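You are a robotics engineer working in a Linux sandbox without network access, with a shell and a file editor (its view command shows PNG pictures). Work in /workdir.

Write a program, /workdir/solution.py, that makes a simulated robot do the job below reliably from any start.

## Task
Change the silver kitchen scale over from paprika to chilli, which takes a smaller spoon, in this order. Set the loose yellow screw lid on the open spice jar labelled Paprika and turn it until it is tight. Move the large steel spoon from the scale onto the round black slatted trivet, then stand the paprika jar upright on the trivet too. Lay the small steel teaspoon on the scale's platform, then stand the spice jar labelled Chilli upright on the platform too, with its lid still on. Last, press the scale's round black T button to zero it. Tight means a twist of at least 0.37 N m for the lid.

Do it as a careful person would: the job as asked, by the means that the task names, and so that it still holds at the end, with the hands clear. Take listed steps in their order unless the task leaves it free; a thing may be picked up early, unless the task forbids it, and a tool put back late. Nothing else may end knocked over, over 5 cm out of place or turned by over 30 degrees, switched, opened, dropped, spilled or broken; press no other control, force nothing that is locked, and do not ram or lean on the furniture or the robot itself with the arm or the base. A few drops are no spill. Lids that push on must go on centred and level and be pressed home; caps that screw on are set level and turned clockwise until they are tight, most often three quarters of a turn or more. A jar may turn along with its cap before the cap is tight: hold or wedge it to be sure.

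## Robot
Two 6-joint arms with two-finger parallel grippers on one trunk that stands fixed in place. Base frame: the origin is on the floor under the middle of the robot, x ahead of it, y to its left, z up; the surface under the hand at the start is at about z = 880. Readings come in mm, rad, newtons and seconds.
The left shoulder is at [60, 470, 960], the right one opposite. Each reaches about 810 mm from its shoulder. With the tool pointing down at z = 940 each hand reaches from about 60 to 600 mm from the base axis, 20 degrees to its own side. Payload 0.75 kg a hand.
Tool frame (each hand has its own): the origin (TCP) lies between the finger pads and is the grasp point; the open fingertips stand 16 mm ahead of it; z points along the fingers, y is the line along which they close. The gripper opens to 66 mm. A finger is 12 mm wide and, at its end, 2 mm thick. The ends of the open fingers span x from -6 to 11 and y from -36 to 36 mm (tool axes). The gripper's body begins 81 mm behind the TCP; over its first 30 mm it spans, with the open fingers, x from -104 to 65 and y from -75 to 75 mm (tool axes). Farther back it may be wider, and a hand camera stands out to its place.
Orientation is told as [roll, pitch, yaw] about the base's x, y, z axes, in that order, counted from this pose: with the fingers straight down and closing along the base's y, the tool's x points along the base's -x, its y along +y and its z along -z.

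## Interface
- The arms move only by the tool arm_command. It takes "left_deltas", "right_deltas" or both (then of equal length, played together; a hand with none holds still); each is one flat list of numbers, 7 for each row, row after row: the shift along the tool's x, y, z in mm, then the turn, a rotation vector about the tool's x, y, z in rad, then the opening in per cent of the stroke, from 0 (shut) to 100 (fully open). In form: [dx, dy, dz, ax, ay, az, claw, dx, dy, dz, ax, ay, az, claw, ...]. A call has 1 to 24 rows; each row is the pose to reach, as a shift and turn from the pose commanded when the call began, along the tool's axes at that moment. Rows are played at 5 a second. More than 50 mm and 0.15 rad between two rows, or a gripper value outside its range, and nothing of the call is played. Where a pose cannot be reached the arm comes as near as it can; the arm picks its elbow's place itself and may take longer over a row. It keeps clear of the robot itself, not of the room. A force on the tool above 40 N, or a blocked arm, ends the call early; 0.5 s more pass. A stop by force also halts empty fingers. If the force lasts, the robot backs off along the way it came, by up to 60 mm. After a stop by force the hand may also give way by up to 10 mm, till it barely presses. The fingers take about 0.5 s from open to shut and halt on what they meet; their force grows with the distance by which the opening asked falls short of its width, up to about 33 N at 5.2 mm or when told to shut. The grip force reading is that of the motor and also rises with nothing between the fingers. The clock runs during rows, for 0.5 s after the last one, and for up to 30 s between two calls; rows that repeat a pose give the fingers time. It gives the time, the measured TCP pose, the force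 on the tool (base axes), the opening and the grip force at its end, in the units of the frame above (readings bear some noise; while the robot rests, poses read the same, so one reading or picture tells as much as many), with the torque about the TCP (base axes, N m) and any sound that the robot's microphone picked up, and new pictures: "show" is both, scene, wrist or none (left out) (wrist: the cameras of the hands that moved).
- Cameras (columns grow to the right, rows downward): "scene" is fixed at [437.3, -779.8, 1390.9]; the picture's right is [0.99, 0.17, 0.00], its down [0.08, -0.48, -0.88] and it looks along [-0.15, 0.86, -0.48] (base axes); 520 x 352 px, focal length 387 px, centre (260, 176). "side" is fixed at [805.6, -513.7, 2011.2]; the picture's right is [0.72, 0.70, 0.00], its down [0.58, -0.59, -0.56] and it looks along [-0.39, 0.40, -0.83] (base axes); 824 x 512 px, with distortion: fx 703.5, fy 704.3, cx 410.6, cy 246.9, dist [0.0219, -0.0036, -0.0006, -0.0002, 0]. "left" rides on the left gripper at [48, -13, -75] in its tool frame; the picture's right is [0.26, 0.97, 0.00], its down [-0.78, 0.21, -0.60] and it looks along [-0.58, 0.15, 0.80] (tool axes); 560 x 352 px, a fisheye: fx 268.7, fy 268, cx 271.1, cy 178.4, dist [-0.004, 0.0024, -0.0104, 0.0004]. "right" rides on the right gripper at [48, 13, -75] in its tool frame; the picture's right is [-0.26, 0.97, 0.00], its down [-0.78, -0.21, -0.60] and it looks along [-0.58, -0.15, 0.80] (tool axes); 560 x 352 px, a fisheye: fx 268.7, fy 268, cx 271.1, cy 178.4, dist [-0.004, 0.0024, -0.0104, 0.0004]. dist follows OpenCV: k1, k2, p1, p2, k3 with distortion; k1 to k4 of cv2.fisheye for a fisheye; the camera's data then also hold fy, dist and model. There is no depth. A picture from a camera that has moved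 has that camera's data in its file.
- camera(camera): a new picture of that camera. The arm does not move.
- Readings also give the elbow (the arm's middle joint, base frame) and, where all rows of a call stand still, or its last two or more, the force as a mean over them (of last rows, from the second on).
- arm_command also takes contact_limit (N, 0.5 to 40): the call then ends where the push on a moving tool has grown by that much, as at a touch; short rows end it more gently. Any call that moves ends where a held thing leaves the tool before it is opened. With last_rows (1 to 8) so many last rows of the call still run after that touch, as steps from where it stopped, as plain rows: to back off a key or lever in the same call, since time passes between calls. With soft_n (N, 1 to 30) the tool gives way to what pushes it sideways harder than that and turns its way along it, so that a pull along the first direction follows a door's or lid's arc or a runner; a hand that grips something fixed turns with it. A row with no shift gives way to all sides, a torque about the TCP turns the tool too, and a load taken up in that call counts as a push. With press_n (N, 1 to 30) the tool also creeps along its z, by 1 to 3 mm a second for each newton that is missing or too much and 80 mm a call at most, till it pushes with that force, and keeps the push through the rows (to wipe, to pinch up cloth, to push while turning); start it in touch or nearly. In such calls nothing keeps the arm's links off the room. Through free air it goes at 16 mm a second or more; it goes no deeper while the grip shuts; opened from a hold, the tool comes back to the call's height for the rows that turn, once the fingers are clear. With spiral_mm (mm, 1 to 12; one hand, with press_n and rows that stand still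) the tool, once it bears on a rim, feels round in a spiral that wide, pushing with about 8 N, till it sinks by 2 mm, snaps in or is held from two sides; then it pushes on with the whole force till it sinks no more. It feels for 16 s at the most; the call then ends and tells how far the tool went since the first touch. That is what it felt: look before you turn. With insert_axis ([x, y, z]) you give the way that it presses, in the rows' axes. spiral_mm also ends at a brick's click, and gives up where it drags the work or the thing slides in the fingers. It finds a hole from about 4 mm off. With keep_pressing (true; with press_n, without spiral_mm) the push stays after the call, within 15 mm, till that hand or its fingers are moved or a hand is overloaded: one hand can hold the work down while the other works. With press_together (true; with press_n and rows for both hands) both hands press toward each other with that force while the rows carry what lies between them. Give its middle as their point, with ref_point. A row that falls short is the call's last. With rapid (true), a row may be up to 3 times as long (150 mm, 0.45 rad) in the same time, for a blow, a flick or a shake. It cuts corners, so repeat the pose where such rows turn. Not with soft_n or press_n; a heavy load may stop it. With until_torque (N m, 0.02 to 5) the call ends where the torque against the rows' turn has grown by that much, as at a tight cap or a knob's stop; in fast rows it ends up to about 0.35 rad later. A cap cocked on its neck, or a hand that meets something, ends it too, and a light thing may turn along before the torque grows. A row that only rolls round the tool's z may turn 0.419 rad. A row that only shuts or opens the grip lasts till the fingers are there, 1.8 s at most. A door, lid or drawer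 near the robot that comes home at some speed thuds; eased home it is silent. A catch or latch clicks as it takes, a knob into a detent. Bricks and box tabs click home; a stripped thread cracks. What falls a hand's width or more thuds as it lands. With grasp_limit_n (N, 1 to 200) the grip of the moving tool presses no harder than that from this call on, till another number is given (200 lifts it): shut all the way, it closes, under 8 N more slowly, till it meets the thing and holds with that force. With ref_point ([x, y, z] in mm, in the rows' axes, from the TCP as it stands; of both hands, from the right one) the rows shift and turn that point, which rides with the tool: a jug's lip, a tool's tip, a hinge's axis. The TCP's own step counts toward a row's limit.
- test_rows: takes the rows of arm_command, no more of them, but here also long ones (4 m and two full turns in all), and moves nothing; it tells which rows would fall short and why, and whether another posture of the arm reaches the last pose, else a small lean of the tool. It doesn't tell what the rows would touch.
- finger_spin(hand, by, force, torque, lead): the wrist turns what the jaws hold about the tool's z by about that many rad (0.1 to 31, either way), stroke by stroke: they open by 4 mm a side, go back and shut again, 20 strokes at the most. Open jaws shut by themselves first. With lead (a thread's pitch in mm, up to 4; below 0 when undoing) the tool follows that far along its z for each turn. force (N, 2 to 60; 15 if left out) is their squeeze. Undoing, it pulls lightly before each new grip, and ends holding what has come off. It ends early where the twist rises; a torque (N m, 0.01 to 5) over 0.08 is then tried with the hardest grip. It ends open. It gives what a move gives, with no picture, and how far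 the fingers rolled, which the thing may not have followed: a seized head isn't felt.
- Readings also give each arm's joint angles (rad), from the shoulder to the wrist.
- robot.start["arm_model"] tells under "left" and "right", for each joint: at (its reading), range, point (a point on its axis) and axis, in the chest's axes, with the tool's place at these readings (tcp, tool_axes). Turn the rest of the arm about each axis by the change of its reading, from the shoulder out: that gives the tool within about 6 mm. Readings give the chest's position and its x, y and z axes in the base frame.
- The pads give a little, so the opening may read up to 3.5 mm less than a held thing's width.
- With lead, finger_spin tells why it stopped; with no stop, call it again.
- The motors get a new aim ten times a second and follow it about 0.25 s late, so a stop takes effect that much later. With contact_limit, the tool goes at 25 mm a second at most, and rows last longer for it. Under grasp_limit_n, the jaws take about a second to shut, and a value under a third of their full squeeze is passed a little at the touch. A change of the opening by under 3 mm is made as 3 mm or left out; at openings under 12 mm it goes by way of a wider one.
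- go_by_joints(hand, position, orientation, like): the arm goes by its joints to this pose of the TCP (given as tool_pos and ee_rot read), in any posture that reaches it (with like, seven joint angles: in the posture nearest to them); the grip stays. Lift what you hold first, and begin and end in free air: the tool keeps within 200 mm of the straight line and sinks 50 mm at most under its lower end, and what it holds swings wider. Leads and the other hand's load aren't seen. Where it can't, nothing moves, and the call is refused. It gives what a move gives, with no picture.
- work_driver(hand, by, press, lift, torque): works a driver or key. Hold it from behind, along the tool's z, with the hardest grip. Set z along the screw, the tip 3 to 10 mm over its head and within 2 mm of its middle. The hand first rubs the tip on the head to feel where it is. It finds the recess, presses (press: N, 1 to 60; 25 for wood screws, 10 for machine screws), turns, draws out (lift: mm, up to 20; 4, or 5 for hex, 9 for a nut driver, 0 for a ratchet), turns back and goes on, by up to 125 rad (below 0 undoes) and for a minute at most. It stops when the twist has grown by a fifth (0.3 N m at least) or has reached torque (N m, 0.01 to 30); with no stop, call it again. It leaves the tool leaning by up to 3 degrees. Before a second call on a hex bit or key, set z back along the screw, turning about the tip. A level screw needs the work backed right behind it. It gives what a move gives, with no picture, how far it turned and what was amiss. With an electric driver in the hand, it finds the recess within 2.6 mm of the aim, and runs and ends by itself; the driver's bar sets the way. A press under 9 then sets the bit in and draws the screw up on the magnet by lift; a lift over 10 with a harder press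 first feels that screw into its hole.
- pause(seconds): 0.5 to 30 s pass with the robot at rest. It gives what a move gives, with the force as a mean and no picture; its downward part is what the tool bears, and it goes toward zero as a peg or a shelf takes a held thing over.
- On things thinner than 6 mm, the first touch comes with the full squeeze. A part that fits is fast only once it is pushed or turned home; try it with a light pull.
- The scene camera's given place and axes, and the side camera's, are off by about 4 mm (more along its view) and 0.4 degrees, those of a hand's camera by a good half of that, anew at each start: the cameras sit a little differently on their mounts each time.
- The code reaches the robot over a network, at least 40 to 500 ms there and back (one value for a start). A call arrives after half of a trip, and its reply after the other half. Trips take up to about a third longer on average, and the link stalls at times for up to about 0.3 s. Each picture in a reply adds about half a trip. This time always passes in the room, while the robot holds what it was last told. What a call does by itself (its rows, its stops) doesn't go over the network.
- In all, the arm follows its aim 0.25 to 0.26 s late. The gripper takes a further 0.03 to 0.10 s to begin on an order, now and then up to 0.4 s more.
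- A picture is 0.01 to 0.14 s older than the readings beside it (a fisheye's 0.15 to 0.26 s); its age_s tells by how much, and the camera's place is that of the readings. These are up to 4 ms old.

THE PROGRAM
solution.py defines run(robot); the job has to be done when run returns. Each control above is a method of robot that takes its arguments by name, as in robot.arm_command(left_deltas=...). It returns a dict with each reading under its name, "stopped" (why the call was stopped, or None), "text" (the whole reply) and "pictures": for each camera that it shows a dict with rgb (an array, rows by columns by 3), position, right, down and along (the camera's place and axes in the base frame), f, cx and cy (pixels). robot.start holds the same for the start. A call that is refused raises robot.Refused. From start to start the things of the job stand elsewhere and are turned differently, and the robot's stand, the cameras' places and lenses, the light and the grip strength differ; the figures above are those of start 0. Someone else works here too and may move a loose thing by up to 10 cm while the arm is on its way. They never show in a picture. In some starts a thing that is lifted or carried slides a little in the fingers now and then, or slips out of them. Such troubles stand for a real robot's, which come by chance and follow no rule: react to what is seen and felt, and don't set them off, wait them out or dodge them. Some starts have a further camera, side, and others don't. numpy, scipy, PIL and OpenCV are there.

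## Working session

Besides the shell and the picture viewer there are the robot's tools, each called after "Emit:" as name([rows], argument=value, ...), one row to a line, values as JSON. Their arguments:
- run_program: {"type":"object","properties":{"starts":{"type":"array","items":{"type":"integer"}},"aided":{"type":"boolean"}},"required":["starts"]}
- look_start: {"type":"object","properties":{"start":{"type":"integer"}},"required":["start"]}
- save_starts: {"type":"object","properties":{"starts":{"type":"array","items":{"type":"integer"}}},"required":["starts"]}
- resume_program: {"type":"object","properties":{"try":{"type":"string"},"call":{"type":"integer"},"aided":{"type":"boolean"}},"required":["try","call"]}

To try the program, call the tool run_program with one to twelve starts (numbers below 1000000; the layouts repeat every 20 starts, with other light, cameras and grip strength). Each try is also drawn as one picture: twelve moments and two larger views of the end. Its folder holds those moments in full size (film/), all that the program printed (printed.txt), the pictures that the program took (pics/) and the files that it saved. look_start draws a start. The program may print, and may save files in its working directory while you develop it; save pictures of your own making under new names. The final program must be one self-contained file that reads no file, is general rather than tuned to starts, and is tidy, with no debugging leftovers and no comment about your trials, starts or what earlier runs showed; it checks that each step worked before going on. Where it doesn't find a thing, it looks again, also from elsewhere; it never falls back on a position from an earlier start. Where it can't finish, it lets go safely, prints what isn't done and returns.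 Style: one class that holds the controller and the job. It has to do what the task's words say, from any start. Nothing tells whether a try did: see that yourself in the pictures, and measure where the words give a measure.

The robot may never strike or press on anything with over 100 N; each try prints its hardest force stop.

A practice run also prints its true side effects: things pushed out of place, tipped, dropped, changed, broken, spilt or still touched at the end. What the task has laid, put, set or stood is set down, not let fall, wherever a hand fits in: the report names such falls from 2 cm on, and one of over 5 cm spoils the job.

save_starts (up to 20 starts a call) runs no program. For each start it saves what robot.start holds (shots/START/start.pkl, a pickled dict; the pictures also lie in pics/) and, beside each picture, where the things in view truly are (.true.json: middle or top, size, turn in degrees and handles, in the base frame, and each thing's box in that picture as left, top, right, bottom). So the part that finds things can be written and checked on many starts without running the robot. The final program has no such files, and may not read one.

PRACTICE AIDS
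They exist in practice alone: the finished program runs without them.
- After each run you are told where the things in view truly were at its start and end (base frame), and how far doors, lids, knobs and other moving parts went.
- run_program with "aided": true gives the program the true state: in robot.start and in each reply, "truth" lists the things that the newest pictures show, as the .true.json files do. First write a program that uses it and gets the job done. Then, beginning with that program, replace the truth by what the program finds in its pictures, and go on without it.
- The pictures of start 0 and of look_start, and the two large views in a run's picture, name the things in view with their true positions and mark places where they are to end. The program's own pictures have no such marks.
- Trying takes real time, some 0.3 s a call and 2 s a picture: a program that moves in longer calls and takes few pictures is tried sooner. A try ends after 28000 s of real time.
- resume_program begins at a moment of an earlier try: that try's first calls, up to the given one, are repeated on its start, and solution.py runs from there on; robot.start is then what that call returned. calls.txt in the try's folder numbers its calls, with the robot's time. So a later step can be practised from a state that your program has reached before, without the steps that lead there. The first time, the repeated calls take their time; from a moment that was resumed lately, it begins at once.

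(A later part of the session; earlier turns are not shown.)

```bash
cd /workdir && cat src/b_ctrl.py
```

```text
class ScaleChangeover:
    """The controller of both arms and the job they do."""

    def __init__(self, robot):
        self.robot = robot
        self.now = robot.start
        self.arms = {hand: make_arm(robot.start, hand) for hand in HANDS}
        self.certainty = np.diag(np.tile(CALIBRATION_SPREAD, 2) ** -2.0)
        self.grain_sum = np.zeros(MAP_SHAPE, np.float32)
        self.grain_weight = np.zeros(MAP_SHAPE, np.float32)
        self.turned, self.setbacks = 0.0, 0
        for arm in self.arms.values():
            self.lose_aim(arm)
        self.things = [make_thing(*made) for made in (
            ("counter", "counter"), ("back of the counter", "counter"), ("scale", "scale"), ("trivet", "trivet"),
            ("lid", "lid", LID_HEIGHT), ("chilli jar", "jar", CLOSED_HEIGHT), ("paprika jar", "open jar", JAR_HEIGHT),
            ("large spoon", "spoon"), ("teaspoon", "spoon", TEASPOON))]
        (self.counter, self.clutter, self.scale, self.trivet,
         self.lid, self.chilli, self.paprika, self.spoon, self.teaspoon) = self.things

    # ------------------------------------------------------------ moving

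    def call(self, control, **arguments):
        self.now = getattr(self.robot, control)(**arguments)
        return self.now

    def joints(self, arm):
        """Joint readings, refined by the tool's reading, which is finer."""
        q = np.array(self.now[arm.hand + "_joint angles"])[JOINTS]
        axes = Rotation.from_euler("xyz", self.now[arm.hand + "_ee_rot"]).as_matrix() @ DOWN
        fine = unchain(arm, np.array(self.now[arm.hand + "_tool_pos"]), axes, q, margin=-0.003)
        return q if fine is None or np.abs(fine - q).max() > 0.01 else fine

    def pose(self, arm):
        return true_pose(arm, self.joints(arm))

    def stance(self, arm):
        place, axes = self.pose(arm)
        yaw = bearing(axes[:, 1]) - math.pi / 2
        return unwound(arm, np.r_[place, yaw, math.atan2(axes[:, 2] @ heading(yaw), -axes[2, 2])])

    def aimed_joints(self, arm):
        q = self.joints(arm)
        aimed = unchain(arm, *arm.aim, q)
        return q if aimed is None or np.abs(aimed - q).max() > 0.2 else aimed

    def lose_aim(self, arm):
        """After the robot has changed the command by itself, take it to be where the arm is."""
        arm.aim, arm.adrift = chain(arm, self.joints(arm))[:2], True

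    def with_lead(self, arm, path):
        """Commands for a path of joint readings, ahead of each joint by its dead band."""
        held = self.joints(arm)
        middle, half = dead_band(arm, held)
        side, commands = np.clip((self.aimed_joints(arm) - held - middle) / half, -1, 1), []
        arm.ways = np.zeros(6)
        for q in path:
            middle, half = dead_band(arm, q)
            moves = np.abs(q - held) > [0.03 * DEG, 0.1 * DEG, 0.08 * DEG, 0.1 * DEG, 0.1 * DEG, 0.15 * DEG]
            side, arm.ways = (np.where(moves, np.sign(q - held), old) for old in (side, arm.ways))
            held = np.where(moves, q, held)
            commands.append(held + middle + side * half)
        return commands

    def torques(self, arm):
        """The torques of the shoulder and the elbow; the force reading is reckoned from them for the wrist's middle."""
        _, _, points, axes = chain(arm, self.joints(arm))
        return np.cross(points[4] - points[1:3], axes[1:3]) @ self.now[arm.hand + "_ft_force"] / 1000

    def mend_aim(self, arm):
        """After a move through free air, put what the dead band does not explain down to the command."""
        q, aimed = self.joints(arm), self.aimed_joints(arm)
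        middle, half = dead_band(arm, q)
        lead = aimed - q - middle
        side = np.where(arm.ways != 0, arm.ways, lead / half)
        side[1:3] = 1.2 * (2 * self.torques(arm) - SLIP_UP - SLIP_DOWN) / (SLIP_DOWN - SLIP_UP)
        error = lead - np.clip(side, -1, 1) * half
        arm.aim, arm.adrift = chain(arm, aimed - (1.0 if arm.adrift else 0.8) * error)[:2], False

    def joint_path(self, arm, stances, stride):
        """Joint readings, row by row, along straight legs through some stances."""
        q, path = self.joints(arm), []
        for stance in between([self.stance(arm)] + [unwound(arm, stance) for stance in stances], stride):
            goal = joints_for(arm, stance[:3], tool_axes(stance), q)
            if goal is None or np.abs(goal - q).max() > 0.7:
                raise RuntimeError("a pose is out of the %s arm's reach" % arm.hand)
            (here, before), (there, after) = chain(arm, q)[:2], chain(arm, goal)[:2]
            count = math.ceil(max(np.linalg.norm(there - here) / 36, np.linalg.norm(turn_vector(before.T @ after)) / 0.12, 1))
            path, q = path + list(np.linspace(q, goal, count + 1)[1:]), goal
        return path

    def go(self, arm, *stances, stride=30.0, free=True):
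        """Take the tool through some stances; `free` says that it touches nothing on the way."""
        self.follow(arm, self.joint_path(arm, stances, stride))
        if free:
            self.mend_aim(arm)

    def follow(self, arm, path):
        commands = self.with_lead(arm, path + path[-1:])
        arm.parked = False
        for first in range(0, len(commands), 24):
            rows, (place, axes) = [], arm.aim
            for command in commands[first:first + 24]:
                arm.aim = chain(arm, command)[:2]
                rows += np.r_[axes.T @ (arm.aim[0] - place), turn_vector(axes.T @ arm.aim[1]), arm.claw].tolist()
            reply = self.call("arm_command", **{arm.hand + "_deltas": rows})
            if reply["stopped"] or "out of reach" in reply["text"]:
                self.lose_aim(arm)
                raise RuntimeError("the %s arm stopped short: %s" % (arm.hand, reply["stopped"] or "out of reach"))

    def settle(self, arm, stance, within=1.0, tries=4):
        """Bring the tool to a stance through free air and trim it there."""
        for _ in range(tries):
            place, axes = self.pose(arm)
            twist = turn_vector(tool_axes(stance) @ axes.T)
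            if max(np.linalg.norm(stance[:3] - place), 100 * np.linalg.norm(twist)) < within:
                break
            self.go(arm, stance, stride=15.0)

    def travel(self, arm, stance):
        """Take an empty hand over everything to a stance, with the other hand out of the way."""
        for other in self.arms.values():
            if other is not arm:
                self.park(other)
        here = self.stance(arm)
        self.go(arm, raised(arm, here, max(here[2], TRAVEL)), raised(arm, stance, max(stance[2], TRAVEL)), stance)

    def park(self, arm):
        if not arm.parked and not arm.steadying:
            here, side = self.stance(arm), 1 if arm.hand == "left" else -1
            self.go(arm, raised(arm, here, max(here[2], TRAVEL)), np.array([280, 360 * side, TABLE + 220, -0.3 * side, 0]))
            arm.parked = True

    def park_both(self):
        for arm in self.arms.values():
            self.park(arm)

    def set_claw(self, arm, claw, force=200):
        if claw != arm.claw:
            arm.claw = claw
            self.call("arm_command", **{arm.hand + "_deltas": ([0.0] * 6 + [claw]) * 3}, grasp_limit_n=force)

    def gap(self, arm):
        return self.now[arm.hand + "_finger_gap"]

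    def touch_down(self, arm, stance, push=1.1, depth=15.0):
        """Lower the tool toward a stance until a joint pushes so many N m; gives how far above the stance that is."""
        for height in np.arange(5.0 if self.stance(arm)[2] > stance[2] + 7 else 2.5, -depth, -2.5):
            self.go(arm, shifted(stance, height * UP), free=False)
            reached = self.stance(arm)[2] - stance[2]
            note('      step %.1f %.1f' % (height, reached), self.torques(arm) - SLIP_DOWN, (self.stance(arm) - stance)[:2])
            if (self.torques(arm) - SLIP_DOWN).max() > push and reached > height + 0.5:
                break
            self.mend_aim(arm)
        return reached

    # ------------------------------------------- knowing where the hands are

    def snap(self, arm, picture=None):
        """A view from a hand's camera, placed by the arm's calibration alone."""
        picture = picture or self.robot.camera(camera=arm.hand)["pictures"][arm.hand]
        view = make_view(picture, arm, self.joints(arm), self.gap(arm))
        read_colours(view)
        read_materials(view)
        pose_view(view)
        hand_shadow(view, arm.load)
        return view

    def adjust(self, views, ties, tolerances):
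        """Fit both arms' calibrations and the views' poses to grain matches.

        A tie is (view index, its sight lines, other view index, its sight lines), or has None
        and map points for the last two. Gives the matches that agree and the new certainty.
        """
        size, arms = len(CALIBRATION_SPREAD), list(self.arms.values())
        prior = block_diag(self.certainty, *[np.diag(POSE_SPREAD ** -2.0)] * len(views))
        mean = np.r_[self.anchor, np.zeros(6 * len(views))]
        state = np.concatenate([arm.calibration for arm in arms] + [view.residue for view in views])
        for tolerance in tolerances:
            slopes = np.zeros((len(views), 6, len(state)))
            for k, view in enumerate(views):
                first = size * HANDS.index(view.arm.hand)
                slopes[k, :, first:first + size] = calibrated(view.arm, view.q)[2]
                slopes[k, :, 2 * size + 6 * k:2 * size + 6 * k + 6] = np.eye(6)
            normal, pull, agreed = prior.copy(), prior @ (mean - state), np.zeros(len(views), int)
            for a, lines, b, others in ties:
                points, slope = on_counter(views[a], lines)
                slope = slope @ slopes[a]
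                if b is not None:
                    others, other_slope = on_counter(views[b], others)
                    slope = slope - other_slope @ slopes[b]
                miss = others[:, :2] - points
                distance = np.linalg.norm(miss, axis=1)
                weight = np.repeat((1 + (distance / tolerance) ** 2) ** -2.0 / max(tolerance, 0.7) ** 2, 2)
                slope = slope.reshape(-1, len(state))
                normal += slope.T @ (slope * weight[:, None])
                pull += slope.T @ (miss.ravel() * weight)
                agreed[[a] if b is None else [a, b]] += (distance < 1.5).sum()
            state = state + np.linalg.solve(normal, pull)
            for k, arm in enumerate(arms):
                arm.calibration = state[k * size:(k + 1) * size]
            for view, residue in zip(views, state[2 * size:].reshape(-1, 6)):
                view.residue = residue
                pose_view(view)
        return agreed, np.linalg.inv(np.linalg.inv(normal)[:2 * size, :2 * size])

    def add_to_map(self, view):
        band, weight = grain_of(view)
        weight = weight * (self.grain_weight < 0.6)
        self.grain_sum += band * weight
        self.grain_weight += weight

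    def build_map(self, views):
        """Tie the first views together by the grain; that also calibrates the arms."""
        for arm in self.arms.values():
            arm.camera_place = fit_mount([view for view in views if view.arm is arm])[0]
        for view in views:
            pose_view(view)
            hand_shadow(view)
        self.anchor = np.zeros(2 * len(CALIBRATION_SPREAD))
        for same_arm, reach, step, tolerances in ((True, 24, 36, (20, 10, 5, 3, 2)), (False, 24, 36, (20, 10, 5, 3, 2)),
                                                  (False, 5, 28, (2, 1, 1, 1))):
            grains, ties = [grain_of(view) for view in views], []
            for a, first in enumerate(views):
                for b, second in enumerate(views[:a]):
                    if first.arm is second.arm or not same_arm:
                        own, other = match_grain(grains[a], grains[b], reach, step)
                        ties.append((a, sight_lines(first, own), b, sight_lines(second, other)))
            agreed, certainty = self.adjust(views, ties, tolerances)
        self.certainty, self.anchor = certainty, np.concatenate([arm.calibration for arm in self.arms.values()])
        for view, count in zip(views, agreed):
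            if count >= 30:
                self.add_to_map(view)

    def look(self, arm):
        """A view placed by the grain map; it also corrects the arm's idea of its pose."""
        view = self.snap(arm)
        known = self.grain_sum / (self.grain_weight + 1e-6), self.grain_weight
        for reach, tolerances in ((10, (8, 4, 2, 1)), (3, (1.5, 1, 1))):
            own, other = match_grain(grain_of(view), known, reach, 12 if view.place[2] < TABLE + 190 else 20)
            agreed, certainty = self.adjust([view], [(0, sight_lines(view, own), None, other)], tolerances)
        self.certainty, self.anchor = certainty, np.concatenate([arm.calibration for arm in self.arms.values()])
        arm.residue = view.residue
        note('  look', view.index, arm.hand, view.tag, 'call', self.n, 't', self.now['clock'], 'n', agreed[0], view.residue[:3])
        if agreed[0] >= 40:
            self.add_to_map(view)
        return view
```

```bash
cd /workdir && cat src/c_world.py
```

```text
    # ------------------------------------------- knowing where the things are

    def others(self, *things):
        """The things whose places are known, but for these and those in a hand."""
        left_out = [*things, *(arm.held for arm in self.arms.values())]
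        return [thing for thing in self.things if thing.place is not None and not any(thing is out for out in left_out)]

    def loose(self, thing):
        return self.others(thing, self.counter, self.clutter, self.scale, self.trivet)

    def level_at(self, places):
        """The height of the surface at some places; not a number outside the work area."""
        level = np.where((beside(places, self.counter) < 0) & (beside(places, self.clutter) > -40), TABLE, np.nan)
        for base in (self.scale, self.trivet):
            level = np.where(beside(places, base) < 0, base.place[2], level)
        return level

    def sightings(self, thing, views, around):
        """Where some views show this thing: (sureness, place, heading). Less will do where it is expected."""
        if thing.kind == "scale":
            return find_scale(views)
        if thing.kind == "trivet":
            return find_trivet(views, around)
        loose = self.loose(thing)
        if thing.kind == "spoon":
            views = [read_steel(view, self.counter, self.scale, self.trivet, loose) for view in views]
        if thing.kind == "fallen jar":
            views = [without(view, loose) for view in views]
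        spot, fit, sure = FINDERS[thing.kind]
        guesses, found = [] if thing.place is None else [(thing.place, thing.yaw)], []
        for level in (SCALE_TOP,) if thing is self.spoon and thing.place is None else (TABLE, SCALE_TOP):
            spots = spot(views, thing.size, level, around, lambda grid: self.level_at(grid) == level)
            guesses += [(at_height(place, level), yaw) for score, place, yaw in spots if score > 0.1]
        for guess in guesses:
            share, place, yaw = fit(views, thing.size, *guess)
            expected = thing.place is None or not moved(thing, place, yaw, 14.0)
            if all(apart(place, other.place) > 15 for other in loose):
                found.append((share / sure / (0.65 if expected else 0.85 if place[2] > TABLE else 1), place, yaw))
        return [seen for seen in found if seen[0] > 1]

    def locate(self, thing, views, anywhere=False):
        """Take a thing's place from some views, and tell whether they show it."""
        found = self.sightings(thing, views, None if anywhere or thing.place is None else thing.place)
        if found:
            _, thing.place, thing.yaw = max(found, key=lambda seen: seen[0])
            thing.lost = False
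        return bool(found)

    def miss(self, thing):
        """It is a setback if a thing does not show where it should, unless it was missed there before and not gone."""
        if not thing.faint:
            thing.lost = True
            raise RuntimeError("the %s is not where it was" % thing.name)

    def confirm(self, thing, views, slack=14.0):
        """Refine a thing's place from some views; it is a setback if it has moved."""
        place, yaw = thing.place, thing.yaw
        if not self.locate(thing, views):
            self.miss(thing)
        elif moved(thing, place, yaw, slack):
            raise RuntimeError("the %s has moved" % thing.name)

    def overview(self, see):
        """Views of the whole work area, taken one by one with `see`."""
        for hand, side in (("right", 1), ("left", -1)):
            for x, y, z, yaw, lean in OUTLOOKS:
                self.travel(self.arms[hand], np.array([x, side * y, TABLE + z, side * yaw * DEG, lean * DEG]))
                yield see(self.arms[hand])

    def view_of(self, place, turned=0.0):
        """A view of a place and what is round it, by the nearer hand, turned so far from its arm's heading."""
        arm = self.arms["left" if place[1] > 0 else "right"]
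        yaw = bearing(place - arm.point[1]) + turned
        stance = np.r_[place - 60 * heading(yaw), yaw, 0]
        outward = stance[:3] - arm.point[1]
        stance[:2] += unit(outward[:2]) * max(200 - np.linalg.norm(outward[:2]), 0)
        self.travel(arm, raised(arm, stance, TABLE + 205))
        return self.look(arm)

    def side_view(self, arm):
        """A view of what a hand holds, taken by the other hand."""
        other, side = (self.arms["right"], 1) if arm.hand == "left" else (self.arms["left"], -1)
        place = self.pose(arm)[0]
        stance = raised(other, np.r_[place - [0, 260 * side, 0], 90 * DEG * side, 15 * DEG], TRAVEL + 10)
        self.go(other, np.r_[stance[:3], bearing(place - stance[:3]), stance[4]])
        view = self.look(other)
        self.park(other)
        return without(view, self.loose(arm.held))

    def look_around(self, thing):
        """Look for a thing from several sides of its last place; tells whether it was seen."""
        views, last, missed = [], thing.place, thing.lost
        for turned in (0.0, 1.2, -1.2):
            views.append(self.view_of(last, turned))
            if self.locate(thing, views) or len(views) > 1 and self.locate(thing, views[-1:]):
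                thing.faint = missed and apart(last, thing.place) < 8
                return True
        return False

    def find(self, thing):
        """Look for a thing round its last place, then all over the work area, where a closed jar may also lie fallen."""
        if thing.place is not None and self.look_around(thing):
            return
        views = list(self.overview(self.look))
        if thing.kind in ("jar", "fallen jar"):
            for kind in ("jar", "fallen jar"):
                remake(thing, kind, thing.size)
                if self.locate(thing, views, anywhere=True):
                    return
            remake(thing, "jar", thing.size)
        elif self.locate(thing, views, anywhere=True):
            return
        thing.lost, self.setbacks = True, self.setbacks + 2
        raise RuntimeError("the %s is nowhere to be seen" % thing.name)

    def survey(self):
        """Map the counter and find the job's things on it. What lies behind the scale counts as taken up."""
        views = [self.snap(arm, self.robot.start["pictures"][arm.hand]) for arm in self.arms.values()]
        views += self.overview(self.snap)
        self.build_map(views)
        self.counter.place, self.counter.yaw = find_counter_edge(views)
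        for thing in self.things[2:]:
            if not self.locate(thing, views):
                self.find(thing)
            if thing is self.scale:
                depth = SCALE_HALF[0] - beside(thing.place, self.counter)
                self.clutter.place = in_axes(self.counter.place, self.counter.yaw, depth, 0, 25)
                self.clutter.yaw = self.counter.yaw

    # ------------------------------------------------------------ planning

    def rate(self, arm, thing, poses, ignoring=()):
        """For each pose (x, y, z, heading) of a thing and each way to grip it, the best stance and its ease.

        For a thing in the hand, the only way is the one in which it is held.
        """
        headings, held = poses[:, 3, None, None], arm.held is thing
        if thing.kind == "spoon":
            yaw = headings + (arm.twist if held else np.repeat([0, math.pi], 5)[:, None])
            lean = np.tile([0, 15, -15, 30, -30], 2) * DEG
        elif thing.kind == "fallen jar":
            yaw, lean = headings + np.repeat([0, math.pi], 3)[:, None], np.array([-15, -30, -45, 45, 52, 60]) * DEG
        else:
            yaw, lean = np.arange(24) * 15 * DEG, np.array([0, 15, 30]) * DEG
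        stances = gripping(thing, poses[:, None, None, :3], headings, yaw, arm.lean if held else lean[:, None])
        usable = within_reach(arm, stances) & within_reach(arm, shifted(stances, 35 * UP))
        near, hand, things = stances[usable], hand_points(MM_PER_CLAW * thing.claw), self.others(thing, self.clutter, *ignoring)
        way_up = np.linspace(near, hovering(arm, near), 4)[:3]
        clear = np.min([room(carried(step, hand), things, poses[0, 2]) for step in way_up], axis=0)
        clear = np.minimum(clear, carried(near, hand[hand[:, 2] < -60])[..., 2].min(-1, initial=np.inf) - poses[0, 2])
        strain = 150 / np.clip(clear, 3, 30) + 14 * abs(near[:, 4]) + 1.5 * wrist_turn(arm, near) ** 2
        ease = np.full(usable.shape, -np.inf)
        ease[usable] = np.where(clear > 3, -strain, -np.inf)
        best = ease.argmax(2)[..., None]
        return np.take_along_axis(stances, best[..., None], 2)[:, :, 0], np.take_along_axis(ease, best, 2)[..., 0]

    def elbow_room(self, thing, poses):
        """For each pose of a thing, how far it would be from the others and from the counter's edge."""
        skin = in_axes(poses[:, None, :3], poses[:, 3:], *thing.skin.T)
        return np.minimum(room(skin, self.others(thing), poses[0, 2]), -beside(skin, self.counter).max(1))

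    def free_poses(self, thing, middle, span):
        """Poses on the bare counter, within `span` of a point, with room for a thing."""
        steps = np.arange(-span, span + 1, 20.0)
        headings = np.arange(24) * 15 * DEG if thing.kind == "spoon" else [0.0]
        poses = np.array([(middle[0] + dx, middle[1] + dy, TABLE, yaw) for dx in steps for dy in steps for yaw in headings])
        clear = self.elbow_room(thing, poses)
        return poses[clear >= min(14, clear.max())]

    def plan_leg(self, thing, goals, ignoring=()):
        """The next leg of a thing's way to one of its goals, straight there or to where a hand can take it on.

        Gives the arm, its stances to pick and to put, and the thing's pose there. After setbacks it varies
        the grip, and where there is no room the fingers open less the next time.
        """
        here, legs = np.array([[*thing.place, thing.yaw]]), []
        picks = [self.rate(arm, thing, here) for arm in self.arms.values()]
        puts = [self.rate(arm, thing, goals, ignoring) for arm in self.arms.values()]

        def consider(poses, ratings, onward):
            for arm, (pick, pick_ease), (put, put_ease) in zip(self.arms.values(), picks, ratings):
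                ease = pick_ease + put_ease + onward[:, None] + self.setbacks * np.cos(self.setbacks * np.arange(pick.shape[1]))
                k, grip = np.unravel_index(ease.argmax(), ease.shape)
                legs.append((ease[k, grip], arm, pick[0, grip], put[k, grip], poses[k]))

        consider(goals, puts, -0.3 * np.arange(len(goals)))
        if max(leg[0] for leg in legs) < -45:
            stops = self.free_poses(thing, (self.counter.place[0] + 140, 0), 140)
            ratings = [self.rate(arm, thing, stops) for arm in self.arms.values()]
            onward = np.max([(ease + put[1].max(0)).max(1) for (_, ease), put in zip(ratings, puts)], axis=0)
            way = sum(np.linalg.norm(stops[:, :2] - end[0, :2], axis=1) for end in (here, goals))
            consider(stops, ratings, onward - 150 / np.minimum(self.elbow_room(thing, stops), 40) - 0.02 * way - 10)
        ease, *leg = max(legs, key=lambda leg: leg[0])
        if not np.isfinite(ease):
            thing.lost, thing.claw = True, max(thing.claw - 15, (thing.width[1] + 3) / MM_PER_CLAW)
            raise RuntimeError("no hand has room to move the %s" % thing.name)
        return leg

    def plan_carry(self, arm, goal):
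        """Stances that take the held thing to just above a goal, as low as is safe, round what stands high."""
        start, goal = self.stance(arm), unwound(arm, goal)
        points, things = np.vstack([hand_points(self.gap(arm)), arm.load]), self.others()
        start[2] = goal[2] = TABLE - carried(start, arm.load)[:, 2].min() + start[2]
        ys = np.arange(min(start[1], goal[1]) - 100, max(start[1], goal[1]) + 101, 40)
        bearings = [[start[3:]], [goal[3:]], [(start[3:] + goal[3:]) / 2], [(start[3], 0), (goal[3], 0)]]
        detours = [[np.r_[self.counter.place[0] + x, y, start[2], way] for way in ways]
                   for x in range(30, 300, 35) for y in ys for ways in bearings]
        for margin in (12, 6):
            routes = []
            for via in [[]] + detours:
                stances = np.vstack([start, between([start, *via, goal], 15.0)])
                lift = maximum_filter1d(lift_needed(carried(stances, points), things, margin), 5, mode="nearest")
                stances[:, 2] += lift
                if within_reach(arm, stances, 6.0).all():
                    if not via and lift.max() < CLEARANCE + 30:
                        return stances
                    routes.append((15 * len(stances) + 4 * lift.max() + 6 * lift.mean(), stances))
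            if routes:
                return min(routes, key=lambda route: route[0])[1]
        raise RuntimeError("there is no way to carry the %s" % arm.held.name)

    # ------------------------------------------------------ picking and putting

    def holds(self, arm):
        return arm.held.width[0] < self.gap(arm) < arm.held.width[1]

    def check_hold(self, arm):
        if not self.holds(arm):
            raise RuntimeError("the %s is not properly in the hand" % arm.held.name)

    def pick(self, arm, thing, stance):
        """Grip a thing much as planned, after a look from above and a last one from close by."""
        arm.twist, arm.lean = stance[3] - thing.yaw, stance[4]

        def grip():
            return gripping(thing, thing.place, thing.yaw, thing.yaw + arm.twist, arm.lean)

        self.set_claw(arm, 100.0)
        self.travel(arm, hovering(arm, stance, 45 * (thing.kind == "spoon")))
        self.confirm(thing, [self.look(arm)])
        self.set_claw(arm, thing.claw)
        self.go(arm, hovering(arm, grip()), drawn_back(grip(), 60 if "jar" in thing.kind else 32))
        view = self.look(arm)
        if thing.kind == "spoon":
            view = read_steel(view, self.counter, self.scale, self.trivet, [])
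            fit, *pose = fit_spoon([view], thing.size, thing.place, thing.yaw, whole=False)
            note('    handle %.2f' % fit, pose[0], np.degrees(pose[1]).round())
            if fit > 0.25:
                thing.place, thing.yaw = pose
            else:
                self.miss(thing)
        else:
            self.confirm(thing, [view], 6.0)
        self.settle(arm, drawn_back(grip(), 55 if "jar" in thing.kind else 25), 3.0)
        stance = grip()
        if thing.kind == "spoon":
            # Fingertips that drag on the surface as they shut roll a spoon over, so they feel for the surface first.
            self.settle(arm, shifted(stance, 6 * UP), 1.5)
            stance = shifted(stance, (self.touch_down(arm, stance, depth=8.0) + 2.2) * UP)
        self.settle(arm, stance)
        self.set_claw(arm, 0.0, 13 if thing.kind == "lid" else 200)
        place, axes = self.pose(arm)
        thing.faint = False
        arm.held, arm.load = thing, (in_axes(thing.place, thing.yaw, *thing.skin.T) - place) @ axes
        self.check_hold(arm)

    def carry(self, arm, goal):
        self.go(arm, *self.plan_carry(arm, goal), stride=16.0)
        self.check_hold(arm)

    def open_hand(self, arm, claw):
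        """Ease off what the hand presses on, and open it."""
        self.follow(arm, [self.joints(arm)])
        self.set_claw(arm, claw)
        arm.held = arm.load = None

    def withdraw(self, arm, behind=0.0):
        """Lift the open hand clear."""
        here = self.stance(arm)
        self.go(arm, drawn_back(here, 25), hovering(arm, here), hovering(arm, here, behind), stride=20.0)
        self.set_claw(arm, 100.0)

    def sits_well(self, arm, view):
        """Whether a held jar's lid is where it should be between the fingers; for other things the gap tells enough."""
        self.check_hold(arm)
        if arm.held.kind != "jar":
            return True
        (place, axes), (foot, tilt) = view.tool, gauge_jar(view, arm.held.size)
        shift = foot + turn(tilt * axes[:, 1]) @ UP * arm.held.size - place - axes @ arm.load[-12:].mean(0)
        note('    slid %.1f tilt %.1f' % (np.linalg.norm(shift), np.degrees(tilt)))
        return np.linalg.norm(shift) < 6.5

    def take_as_it_sits(self, arm, view, pose):
        """See from two sides how a jar has slid or swung in the hand; gives a stance that stands it upright at a pose."""
        jar, (place, axes), lean = arm.held, view.tool, self.stance(arm)[4]
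        foot, tilt = gauge_jar(view, jar.size, self.side_view(arm))
        note('    REGAUGED', axes.T @ (foot - place), '%.1f' % np.degrees(tilt))
        arm.load, arm.lean = (foot + jar.skin @ turn(tilt * axes[:, 1]).T - place) @ axes, lean + tilt
        stances, ease = self.rate(arm, jar, pose[None])
        if not np.isfinite(ease[0, 0]):
            raise RuntimeError("the hand has no room to stand the %s upright" % jar.name)
        return stances[0, 0]

    def put(self, arm, stance, pose):
        """Carry the held thing to a pose, make sure of it and of what it is to rest on, and set it down."""
        thing = arm.held
        for tries_left in (3, 2, 1, 0):
            stance = shifted(stance, (in_axes(pose[:3], pose[3], *thing.skin.T) - carried(stance, arm.load)).mean(0))
            self.carry(arm, stance)
            view = self.look(arm)
            if self.sits_well(arm, view) or not tries_left:
                if beside(pose[:3], self.trivet) < 0 and not shows_trivet(view, self.trivet, self.counter):
                    self.miss(self.trivet)
                self.settle(arm, shifted(stance, CLEARANCE * UP), 2.0)
                self.touch_down(arm, stance, depth=-1.0 if thing.kind == "spoon" else 15.0)
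                if thing.kind != "jar" or not tries_left or self.sits_well(arm, view := self.snap(arm)):
                    break
            stance = self.take_as_it_sits(arm, view, pose)
        self.let_go(arm, pose)

    def let_go(self, arm, pose):
        """Let go of a thing that has been set down at a pose, and see where it has come to rest."""
        thing = arm.held
        thing.place, thing.yaw, thing.lost = pose[:3], pose[3], True
        self.open_hand(arm, thing.claw)
        self.withdraw(arm, 45 * (thing.kind == "spoon"))
        views = [self.look(arm)]
        if beside(thing.place, self.trivet) < 0:
            self.locate(self.trivet, views)
        if not self.locate(thing, views):
            self.find(thing)

    def make_room(self, thing):
        """Where a jar on the counter leaves the hands no room to grip a spoon or the lid, stand it farther off."""
        here = np.array([[*thing.place, thing.yaw]])
        if thing.kind == "jar" or any(np.isfinite(self.rate(arm, thing, here)[1]).any() for arm in self.arms.values()):
            return
        for jar in sorted(self.others(thing), key=lambda other: apart(other.place, thing.place)):
            if jar.kind == "jar" and jar.place[2] == TABLE and apart(jar.place, thing.place) < 130:
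                poses = self.free_poses(jar, jar.place, 160)
                poses = poses[np.linalg.norm(poses[:, :2] - thing.place[:2], axis=1) > 150]
                arm, pick, put, pose = self.plan_leg(jar, poses[np.argsort(np.linalg.norm(poses[:, :3] - jar.place, axis=1))])
                self.pick(arm, jar, pick)
                self.put(arm, put, pose)
                return

    def stand_up(self, jar):
        """Take a jar that has fallen over across its body, from the lid's end, and stand it on the counter."""
        here, grips = np.array([[*jar.place, jar.yaw]]), []
        for arm in self.arms.values():
            stances, ease = self.rate(arm, jar, here)
            grips += [(ease[0, k] + 30 * abs(stance[4]), arm, stance) for k, stance in enumerate(stances[0])]
        ease, arm, stance = max(grips, key=lambda grip: grip[0])
        note('STAND UP', arm.hand, deg(stance), ease)
        if not np.isfinite(ease):
            jar.lost = True
            raise RuntimeError("no hand has room to lift the fallen %s" % jar.name)
        self.pick(arm, jar, stance)
        arm.lean += math.cos(arm.twist) * 90 * DEG
        remake(jar, "jar", jar.size)
        self.set_aside(arm)

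    def bring(self, thing, goals, arrived):
        """Move a thing, leg by leg, to one of the poses that goals() gives, until arrived() says so."""
        for _ in range(5):
            if thing.lost:
                self.find(thing)
            if thing.kind == "fallen jar":
                self.stand_up(thing)
                continue
            if arrived():
                return
            self.make_room(thing)
            arm, pick, put, pose = self.plan_leg(thing, goals())
            self.pick(arm, thing, pick)
            self.put(arm, put, pose)
        raise RuntimeError("the %s does not get to its place" % thing.name)

    def recover(self):
        """After a setback: set down whatever may still be held, and lift the hands clear."""
        for arm in self.arms.values():
            thing = arm.held
            if thing is not None and self.holds(arm):
                self.set_aside(arm)
            elif thing is not None:
                thing.place, thing.lost = at_height(self.pose(arm)[0], TABLE), True
                self.open_hand(arm, 100.0)
                self.withdraw(arm)
            if arm.steadying:
                self.stop_steadying(arm)

    def set_aside(self, arm):
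        """Put the held thing on the nearest free spot of the counter."""
        here = self.stance(arm)
        poses = self.free_poses(arm.held, here, 200)
        stances, ease = self.rate(arm, arm.held, poses)
        ease = ease[:, 0] - 0.1 * np.linalg.norm(poses[:, :2] - here[:2], axis=1)
        best = (ease + self.setbacks * np.cos(self.setbacks * np.arange(len(poses)))).argmax()
        self.put(arm, stances[best, 0], poses[best])

    def lower_loads(self):
        """As a last resort, lower what is still held onto what is under it and let go."""
        for arm in self.arms.values():
            if arm.held is not None:
                here = self.stance(arm)
                self.touch_down(arm, here, depth=here[2] - TABLE - 16)
                self.open_hand(arm, 100.0)
                self.withdraw(arm)
```

```bash
cd /workdir && cat src/d_job.py src/z_dev.py; cat full.py e9.py e8.py t58.py t53.py
```

```text
    # ------------------------------------------------------------- the job

    def set_lid(self):
        """Set the lid on the open jar where that stands, and start it on its thread."""
        lid, jar = self.lid, self.paprika
        for thing in (jar, lid):
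            if thing.lost:
                self.find(thing)
        while True:
            self.make_room(lid)
            seat = np.array([[*(jar.place + (SEATED_HEIGHT - LID_HEIGHT) * UP), 0.0]])
            arm, pick, put, pose = self.plan_leg(lid, seat, [jar])
            self.pick(arm, lid, pick)
            if pose[2] > TABLE:
                break
            self.put(arm, put, pose)
        sides = [raised(arm, shifted(put, in_axes(0, put[3], 8, side)), put[2] + 30) for side in (90, -90)]
        sides.sort(key=lambda side: apart(side, pick))
        self.carry(arm, sides[0])
        views = []
        for side in sides:
            self.go(arm, side, stride=20.0)
            self.check_hold(arm)
            views.append(self.look(arm))
        self.confirm(jar, views, 30.0)
        self.seat_lid(arm, jar.place + (SEATED_HEIGHT - LID_HEIGHT) * UP, put[3], put[4])
        self.open_hand(arm, 100.0)
        self.withdraw(arm)
        lid.place, lid.lost = None, True
        remake(jar, "jar", SEATED_HEIGHT)
        if not self.locate(jar, [self.look(arm)]) and not self.look_around(jar):
            remake(jar, "open jar", JAR_HEIGHT)
            jar.lost = True
            raise RuntimeError("the lid has not stayed on the jar")

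    def seat_lid(self, arm, seat, yaw, lean):
        """Hook the held lid, a little tilted, over the jar's neck, level it and lower it onto the thread."""
        def over(ahead, aside, height, tilt=0.0):
            stance = np.r_[in_axes(seat, yaw, ahead, aside, height), yaw, lean + tilt]
            return shifted(stance, -tool_axes(stance) @ in_hand)

        def gauge(view):
            place, axes = view.tool
            foot, share = gauge_lid(view, place + axes @ in_hand)
            note('in hand', axes.T @ (foot - place), 'from seat', turn(-yaw * UP) @ (foot - seat), '%.2f' % share)
            if share < 0.35:
                raise RuntimeError("the lid sits askew in the fingers")
            return axes.T @ (foot - place), foot

        in_hand = arm.load[:12].mean(0)
        self.settle(arm, over(0, 0, 28), 2.0)
        in_hand = gauge(self.look(arm))[0]
        for ahead, aside in ((0, 0), (0, 1.5), (0, -1.5), (-2, 0), (2, 0), (0, 3), (0, -3), (0, 0)):
            self.settle(arm, over(ahead - 2, aside, 18, 8 * DEG), 1.5)
            self.touch_down(arm, over(ahead - 2, aside, 6, 8 * DEG), depth=0.5)
            self.go(arm, over(ahead + 2, aside, 6, 8 * DEG), over(ahead + 2, aside, 5), free=False)
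            self.touch_down(arm, over(ahead + 1, aside, 0))
            in_hand, foot = gauge(self.snap(arm))
            if abs(foot[2] - seat[2]) < 4.5 and apart(foot, seat) < 8:
                return
            self.go(arm, shifted(self.stance(arm), 12 * UP), stride=10.0)
        raise RuntimeError("the lid does not go onto the neck")

    def steadying_stances(self, place):
        """How much room the right hand has to close on a jar from the side, and its stances, from just short of it."""
        options = []
        for yaw in self.counter.yaw + np.array([10, 0, 20, -10]) * DEG:
            stances = np.array([np.r_[place + 38 * UP + ahead * heading(yaw), yaw, 85 * DEG] for ahead in (-58, -28, 2)])
            clear = room(carried(stances, hand_points(66)), self.others(self.paprika), TABLE).min()
            if within_reach(self.arms["right"], stances).all():
                options.append((min(clear, 25), stances))
        return max(options, key=lambda option: option[0], default=(-1.0, None))

    def screwing_room(self, place):
        """How much room both hands have to tighten the lid with the jar at this place."""
        turner = self.arms["left"]
        stances = np.array([np.r_[place + (CLOSED_HEIGHT + 3) * UP, yaw, 0] for yaw in np.arange(12) * 30 * DEG])
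        if not within_reach(turner, raised(turner, stances, TRAVEL)).any() or apart(place, turner.point[1]) > 535:
            return -1.0
        above = room(carried(stances, hand_points(66)), self.others(self.paprika), TABLE).min()
        return min(above, self.steadying_stances(place)[0], self.elbow_room(self.paprika, np.array([[*place, 0]]))[0])

    def stop_steadying(self, arm):
        """Let go of the jar that is held from the side, and back away over the counter's edge."""
        self.park(self.arms["left"])
        self.open_hand(arm, 100.0)
        here = self.stance(arm)
        back = shifted(here, -min(max(-beside(here[:3], self.counter) + 14, 0), 60) * heading(here[3]))
        self.go(arm, back, raised(arm, back, TRAVEL + 40), stride=20.0)
        arm.steadying = False
        self.park(arm)

    def tighten_lid(self):
        """Stand the jar at the counter's edge, where the right hand can hold it from the side, and screw the lid tight."""
        jar, turner, holder = self.paprika, self.arms["left"], self.arms["right"]

        def spots():
            places = in_axes(self.counter.place, self.counter.yaw, 46, np.arange(-60.0, 200.0, 10))
            return np.array([[*max(places, key=lambda place: min(self.screwing_room(place), 22) - 0.03 * abs(place[1] - 80)), 0]])

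        def at_edge():
            return 32 < -beside(jar.place, self.counter) < 54 and jar.place[2] == TABLE and self.screwing_room(jar.place) > 5

        self.bring(jar, spots, at_edge)
        planned, stances = jar.place, self.steadying_stances(jar.place)[1]
        short = stances[0]
        self.travel(holder, raised(holder, np.r_[short[:4], 40 * DEG], TRAVEL))
        self.confirm(jar, [self.look(holder)])
        holder.steadying = True
        self.go(holder, raised(holder, short, TRAVEL), short)
        outward = bearing(jar.place - turner.point[1])
        self.travel(turner, raised(turner, np.r_[jar.place, outward + 0.5, 0], TRAVEL + 20))
        self.confirm(jar, [self.look(turner)])
        stances = shifted(stances, jar.place - planned)
        self.settle(holder, stances[0], 2.0)
        self.go(holder, stances[-1], stride=10.0)
        self.settle(holder, stances[-1], 1.5)
        self.set_claw(holder, 0.0)
        if self.gap(holder) < 33:
            raise RuntimeError("the paprika jar is not in the hand")
        self.confirm(jar, [self.look(turner)])
        self.screw_down(turner, outward + 130 * DEG)
        remake(jar, "jar", CLOSED_HEIGHT)
        self.stop_steadying(holder)

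    def screw_down(self, arm, first):
        """Turn the lid clockwise, in strokes from the yaw `first` and with a light push, till the wrist feels it tight."""
        def grip(yaw, push):
            sunk = (SEATED_HEIGHT - CLOSED_HEIGHT) * min(self.turned / (270 * DEG), 1) + push
            return gripping(self.lid, self.paprika.place + (SEATED_HEIGHT - LID_HEIGHT - sunk) * UP, 0.0, yaw, 0.0)

        for _ in range(4):
            yaw, twists = first, []
            self.go(arm, raised(arm, grip(yaw, 0), TRAVEL))
            self.settle(arm, grip(yaw, 0))
            self.set_claw(arm, 0.0)
            tight = False
            while self.lid.width[0] < self.gap(arm) and yaw > first - 260 * DEG and not tight:
                step = (5 if twists and twists[-1] > 0.2 else 15) * DEG
                yaw, self.turned = yaw - step, self.turned + step
                self.go(arm, grip(yaw, 2.5), free=False)
                twists.append(self.now[arm.hand + "_moment"][2])
                tight = twists[-1] > FIRM_TWIST or len(twists) > 6 and min(twists[-6:]) > LEAST_TWIST
            note('stroke', np.degrees(self.turned).round(), twists, self.stance(arm)[:3] - grip(yaw, 0)[:3], self.gap(arm))
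            self.open_hand(arm, 100.0)
            self.go(arm, raised(arm, self.stance(arm), TRAVEL + 20))
            if tight:
                return
        raise RuntimeError("the lid does not get tight")

    def roomy(self, thing, spots, middle, yaw):
        """Poses at those of some spots (along, across, turn) about a middle that leave a thing room, the nearest first."""
        poses = np.array([[*in_axes(middle, yaw, u, v), yaw + turned] for u, v, turned in spots])
        poses = poses[self.elbow_room(thing, poses) > min(13, self.elbow_room(thing, poses).max() - 1)]
        return poses[np.argsort(np.linalg.norm(poses[:, :2] - middle[:2], axis=1), kind="stable")][:8]

    def move_to_trivet(self, thing):
        """A spoon goes across the slats, a jar over a gap between two of them."""
        trivet = self.trivet
        self.find(trivet)

        def goals():
            if thing.kind == "spoon":
                spots = [(u, 5 * end, end * math.pi / 2) for u in (-20, 20) for end in (1, -1)]
            else:
                spots = [(u, v, 0) for u in range(-45, 46, 5) for v in np.array([-1.5, -0.5, 0.5, 1.5]) * SLAT_PITCH]
            return self.roomy(thing, spots, trivet.place, trivet.yaw)

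        self.bring(thing, goals, lambda: rests_on(thing, trivet.place, trivet.yaw, 48))

    def move_to_platform(self, thing):
        """A spoon goes beside a diagonal of the scale's platform, a jar as near to the middle as there is room."""
        scale = self.scale

        def middle():
            return in_axes(scale.place, scale.yaw, *PLATFORM)

        def goals():
            if thing.kind == "spoon":
                spots = [(*in_axes(0, yaw, 3, side)[:2], yaw) for yaw in np.arange(45, 360, 90) * DEG for side in (16, -16)]
            else:
                spots = [(u, v, 0) for u in range(-40, 41, 5) for v in range(-40, 41, 5)]
            return self.roomy(thing, spots, middle(), scale.yaw)

        self.bring(thing, goals, lambda: rests_on(thing, middle(), scale.yaw, 45))

    def press_button(self):
        """Press the T button with the shut fingers, and read the display."""
        arm, scale = self.arms["left"], self.scale
        if scale.lost:
            self.find(scale)
        button = in_axes(scale.place, scale.yaw, *BUTTON)
        stances = np.array([np.r_[button + 16 * UP + 3 * heading(yaw), yaw, 0] for yaw in np.arange(24) * 15 * DEG])
        clear = room(carried(stances, hand_points(0)), self.others(), SCALE_TOP)
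        ease = np.minimum(clear, 30) - 2 * wrist_turn(arm, stances) ** 2
        stance = stances[np.where(within_reach(arm, stances), ease, -np.inf).argmax()]
        self.travel(arm, shifted(stance, 50 * UP))
        place, share = fit_disc([self.look(arm)], lambda view: -view.light, button, 8.0, 5)
        note('button', place - button, share)
        if share < 0.5:
            scale.lost = True
            raise RuntimeError("the button is not where it was")
        stance = shifted(stance, place - button)
        self.set_claw(arm, 0.0)
        self.settle(arm, shifted(stance, 10 * UP))
        self.touch_down(arm, stance, 2.6)
        self.go(arm, shifted(stance, 40 * UP))
        self.set_claw(arm, 100.0)
        if not shows_zero(self.view_of(in_axes(scale.place, scale.yaw, BUTTON[0], 0)), scale):
            raise RuntimeError("the scale does not show zero")

    def attempt(self, *actions, tries=10):
        """Do some actions, from the first again after each setback; tells whether they got done."""
        self.setbacks = 0
        while self.setbacks < tries:
            try:
                for action in actions:
                    action()
                return True
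            except (RuntimeError, ValueError, self.robot.Refused) as setback:
                print("setback:", setback)
                note("SETBACK", setback)
                self.setbacks += 1
        return False

    def do_job(self):
        """Take the steps in their order, end with the hands clear, and say what is left undone."""
        steps = [("find the things", self.survey), ("set the lid on the paprika jar", self.set_lid),
                 ("tighten the lid", self.tighten_lid),
                 ("move the large spoon to the trivet", lambda: self.move_to_trivet(self.spoon)),
                 ("stand the paprika jar on the trivet", lambda: self.move_to_trivet(self.paprika)),
                 ("lay the teaspoon on the scale", lambda: self.move_to_platform(self.teaspoon)),
                 ("stand the chilli jar on the scale", lambda: self.move_to_platform(self.chilli)),
                 ("zero the scale", self.press_button)]
        while steps and self.attempt(self.recover, steps[0][1]):
            note('DONE', steps[0][0], self.now['clock'])
            steps.pop(0)
        if not self.attempt(self.recover, self.park_both, tries=4):
            self.attempt(self.lower_loads, self.park_both, tries=2)
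        print("not done: " + "; ".join(name for name, _ in steps) if steps else "the job is done")


import pickle, time, traceback, copy, builtins
NOTES=[]
def note(*a): NOTES.append(' '.join(map(str,a)))
np.set_printoptions(precision=1, suppress=True, linewidth=190)
def deg(st): return np.r_[st[:3],np.degrees(st[3:])]
class Dev(ScaleChangeover):
    def __init__(s, robot):
        s.log = []; s.views = []; s.tag = ''; s.n = 0
        super().__init__(robot)
    def call(s, control, **k):
        o = super().call(control, **k); s.n += 1
        s.log.append((control, k, {a: b for a, b in o.items() if a not in ('pictures', 'truth')},
                      {h: (s.stance(a), a.held and a.held.name) for h, a in s.arms.items()}))
        x = [l for l in extra(s) if 'joints allow' not in l]
        if x: note('  !! call', s.n, 't', o['clock'], x)
        return o
    def snap(s, arm, picture=None):
        v = super().snap(arm, picture); s.n += picture is None
        v.truth = s.now.get('truth'); v.load = arm.load; v.ncall = s.n; v.things = copy.deepcopy(s.things); v.held = arm.held and arm.held.name
        import inspect
        v.tag = '/'.join([f.function for f in inspect.stack(0)[1:5] if f.function not in ('look','snap')][:2]); v.index = len(s.views)
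        s.views.append(v)
        if len(s.views) > 14:
            o = s.views[-5]; s.views[-5] = SimpleNamespace(**{k: x for k, x in vars(o).items() if k == "rgb" or not (isinstance(x, np.ndarray) and x.shape[:2] == o.rgb.shape[:2])})
        return v
    def sightings(s, thing, views, around):
        f = super().sightings(thing, views, around)
        note('    see', thing.name, [v.index for v in views][-3:], ['%.2f %s %.0f' % (a, b, np.degrees(c)) for a, b, c in sorted(f, key=lambda x: -x[0])[:3]])
        return f
    def plan_leg(s, thing, goals, ignoring=()):
        t = time.process_time(); r = super().plan_leg(thing, goals, ignoring)
        note('LEG', thing.name, r[0].hand, deg(r[1]), '->', deg(r[2]), '%.1fs' % (time.process_time() - t)); return r
    def plan_carry(s, arm, goal):
        t = time.process_time(); r = super().plan_carry(arm, goal)
        note('  carry', len(r), 'gap', s.gap(arm), 'z', r[0, 2].round(), r[:, 2].max().round(), 'mid', deg(r[len(r) // 2]), '%.1fs' % (time.process_time() - t)); return r
    def touch_down(s, arm, stance, *a, **k):
        r = super().touch_down(arm, stance, *a, **k); note('  touch %.1f' % r, s.stance(arm)[:2] - stance[:2], s.now[arm.hand + '_ft_force'], 'gap', s.gap(arm)); return r
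    def settle(s, arm, stance, within=1.0, tries=4):
        n = s.n; super().settle(arm, stance, within, tries); note('    settle', within, s.n - n, (s.stance(arm) - stance)[:3])
    def save(s):
        V = [SimpleNamespace(**{k: x for k, x in vars(v).items() if k == 'rgb' or not (isinstance(x, np.ndarray) and x.shape[:2] == v.rgb.shape[:2])}) for v in s.views]
        open('notes.txt','w').write('\n'.join(NOTES)+'\n')
        pickle.dump(dict(start=s.robot.start, log=s.log, views=V, arms=s.arms, things=s.things), open('log.pkl', 'wb'))
def run(robot):
    s = Dev(robot)
    try:
        experiment(s)
    except Exception:
        print(traceback.format_exc())
    finally:
        s.save()
def extra(s):
    keys=[k for k in s.now if k!='text']
    return [l for l in s.now['text'].split('\n') if not any(l.startswith(k+':') for k in keys if k!='stopped' and ('left_' in k or 'right_' in k or 'chest' in k or k=='clock'))]
def state(s,a,what=''):
    p,R=s.pose(a);h=a.hand;o=s.now
    note('#%d'%s.n,what,h,deg(s.stance(a)),'roll %.1f'%np.degrees(R[2,1]),'q',np.degrees(s.joints(a)),'lead',np.degrees(s.aimed_joints(a)-s.joints(a)),'gap',o[h+'_finger_gap'],o[h+'_finger_force'],'F',o[h+'_ft_force'],'M',o[h+'_moment'])
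def experiment(s):
    s.do_job()
def true_jar(s,th):
    T=s.now.get('truth') or []
    jars=[t for t in T if t['name']=='spice jar'];lids=[t for t in T if t['name']=='lid']
    if not jars or not lids: return None
    j=min(jars,key=lambda t:apart(t['centre'],th.place));c=np.array(j['centre'])
    l=np.array(min(lids,key=lambda t:np.linalg.norm(t['centre']-c))['centre'])
    if np.linalg.norm(l-c)>55: return None
    return c,unit(l-c),j['tilt']
def lay(s,th,pose):
    f=make_thing(th.name,'fallen jar',th.size);opts=[]
    things=s.things;s.things=[t for t in things if t is not th]
    for arm in s.arms.values():
        st,e=s.rate(arm,f,pose[None])
        for k in range(st.shape[1]):
            if np.isfinite(e[0,k]):
                tw=st[0,k,3]-pose[3];lean=st[0,k,4]+math.cos(tw)*90*DEG
                arm.held,arm.lean=th,lean
                pk,pe=s.rate(arm,th,np.array([[*th.place,0]]));arm.held=None
                opts.append((e[0,k]+pe[0,0],arm,pk[0,0],st[0,k]))
    s.things=things
    e,arm,pk,pt=max(opts,key=lambda o:o[0],default=(-np.inf,0,0,0))
    if not np.isfinite(e): return False
    note('LAY',arm.hand,deg(pk),deg(pt))
    th.faint=True
    s.pick(arm,th,pk);s.carry(arm,pt);s.settle(arm,shifted(pt,12*UP),2.0);s.touch_down(arm,pt);s.open_hand(arm,100.0);s.withdraw(arm)
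    remake(th,'fallen jar',th.size);th.place,th.yaw=pose[:3],pose[3]
    return True
def experiment(s):
    s.survey();th=s.chilli;rng=np.random.default_rng(int(s.trivet.place[0]))
    old=s.sightings
    def sightings(thing,views,around):
        if thing.kind!='fallen jar': return old(thing,views,around)
        t=true_jar(s,thing)
        return [(2,thing.place,thing.yaw)] if t is None else [(2,at_height(t[0]+1.5*t[1],TABLE if t[0][2]<910 else SCALE_TOP),bearing(t[1]))]
    s.sightings=sightings
    for k in range(6):
        for _ in range(40):
            yaw=rng.uniform(-math.pi,math.pi)
            if k%3==0: p=np.array([s.counter.place[0]+rng.uniform(80,220),rng.uniform(-150,100),TABLE])
            elif k%3==1: p=s.trivet.place+np.r_[rng.uniform(-20,20,2),0]
            else: p=s.scale.place+np.r_[rng.uniform(-50,50,2),0]
            pose=np.r_[p,yaw];f=make_thing('x','fallen jar',103.)
            if room(in_axes(p,yaw,*f.skin.T),s.others(th),p[2])>12 and lay(s,th,pose): break
        else: print(k,'no place');continue
        try:
            for turned in (0,1.2,-1.2):
                v=s.view_of(th.place,turned);v.tag='fallen';s.locate(th,[v])
            print(k,'laid',deg(np.r_[pose,0])[:4],'lies',th.place,np.degrees(th.yaw).round())
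            s.stand_up(th);print('   stood',[l for l in NOTES if l.startswith('STAND')][-1],[l for l in NOTES if l.startswith('  touch')][-1][:14],th.place,true_jar(s,th))
        except RuntimeError as e:
            print('   ERR',e)
            try: s.recover()
            except RuntimeError as e: print('ERR2',e)
            if th.kind!='jar' or th.lost: break
def experiment(s):
    s.survey();th=s.chilli
    for k,(dl,dz) in enumerate(((20,10),(-20,10),(12,0),(-12,33),(25,12),(15,33),(-25,5),(0,12))):
        if k%2==0: goals=np.array([[*in_axes(s.trivet.place,s.trivet.yaw,u,10),0] for u in (0,10)])
        else: goals=s.free_poses(th,(330,-40),40)
        arm,pk,pt,pose=s.plan_leg(th,goals)
        if dl<0 and pk[4]<.2: pk[4]=pt[4]=15*DEG
        if dl>0: pk[4]=pt[4]=0
        st=pk.copy();st[4]+=dl*DEG
        try:
            th.hold=(0,0,62+dz);s.pick(arm,th,gripping(th,th.place,th.yaw,st[3],st[4]));th.hold=(0,0,62)
            s.go(arm,shifted(s.stance(arm),(22+dz)*UP))
            nom=gripping(th,th.place,th.yaw,pk[3],pk[4])
            arm.load=(in_axes(th.place,th.yaw,*th.skin.T)-nom[:3])@tool_axes(nom);arm.lean=pk[4]
            n=len(NOTES);cl=lib_clear(18+dz)
            s.put(arm,pt,pose)
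        except RuntimeError as e:
            print('ERR',e);th.hold=(0,0,62)
            try: s.recover()
            except RuntimeError as e: print('ERR2',e)
        lib_clear(18)
        print(k,dl,dz,arm.hand,[l.strip()[:22] for l in NOTES[n:] if 'slid' in l or 'touch' in l],(th.place-pose[:3]),th.lost)
        if th.lost: break
def lib_clear(c):
    globals()['CLEARANCE']=float(c)
from dv import *
import sys
# fallen-jar finder on logged views
for r in sys.argv[1:]:
    D=load(r);V=D['views']
    idx=[i for i,v in enumerate(V) if v.tag=='fallen']
    for grp in [idx[k:k+3] for k in range(0,len(idx),3)]:
        T=[t for t in V[grp[0]].truth if t['name'] in('spice jar','lid') and t['tilt']>60]
        c=np.array([t for t in T if t['name']=='spice jar'][0]['centre']);l=np.array([t for t in T if t['name']=='lid'][0]['centre']);lev=TABLE if c[2]<910 else SCALE_TOP
        oth=[t for t in V[grp[0]].things[4:] if t.name!='chilli jar' and t.place is not None]
        for g in [grp]+[[i] for i in grp]:
            vs=[without(V[i],oth) for i in g];t=time.time()
            out=[]
            for sc,p,y in spot_fallen_jars(vs,103.,lev,c,None):
                if sc>.1:
                    f,pl,yaw=fit_fallen_jar(vs,103.,at_height(p,lev),y);cv=jar_cover(facing(vs,pl),pl+21.5*UP-51.5*heading(yaw),heading(yaw),103.,pl+21.5*UP)
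                    out.append('%.2f fit %.2f %s err %s %.0f'%(sc,f,cv.round(),(pl-c-1.5*unit(l-c))[:2],np.degrees(wrap(yaw-bearing(l-c)))))
            print(r[-3:],g,out,'%.1fs'%(time.time()-t))
from dv import *
D=load('024_start405');arm=D['arms']['left']
def mk(path,gap):
    j=json.load(open(path+'.json'));j['rgb']=cv2.imread(path+'.png')[:,:,::-1].copy()
    v=make_view(j,arm,None,gap);v.axes=nearest_rotation(np.array([j[k] for k in('right','down','along')]).T)
    R=v.axes@arm.camera_axes.T;v.place=np.array(j['position']);v.tool=v.place-R@arm.camera_place,R
    read_colours(v);read_materials(v);hand_shadow(v);return v
if __name__=='__main__':
  ims=[]
  for p in ('runs/023_start405/pics/278_left','runs/026_start405/pics/277_left','runs/028_start405/pics/279_left','runs/027_start405/pics/278_left'):
    v=mk(p,37.5);pl,R=v.tool;foot=pl+R@[2,0,6]-62*UP
    sh,f,t=gauge_jar(v,foot,103);print(p,sh,f-foot,np.degrees(t))
    ims+=[v.rgb[:,130:430,::-1],np.dstack([(v.yellow[:,130:430]*255).astype(np.uint8)]*3)]
  tile(ims,4)
```

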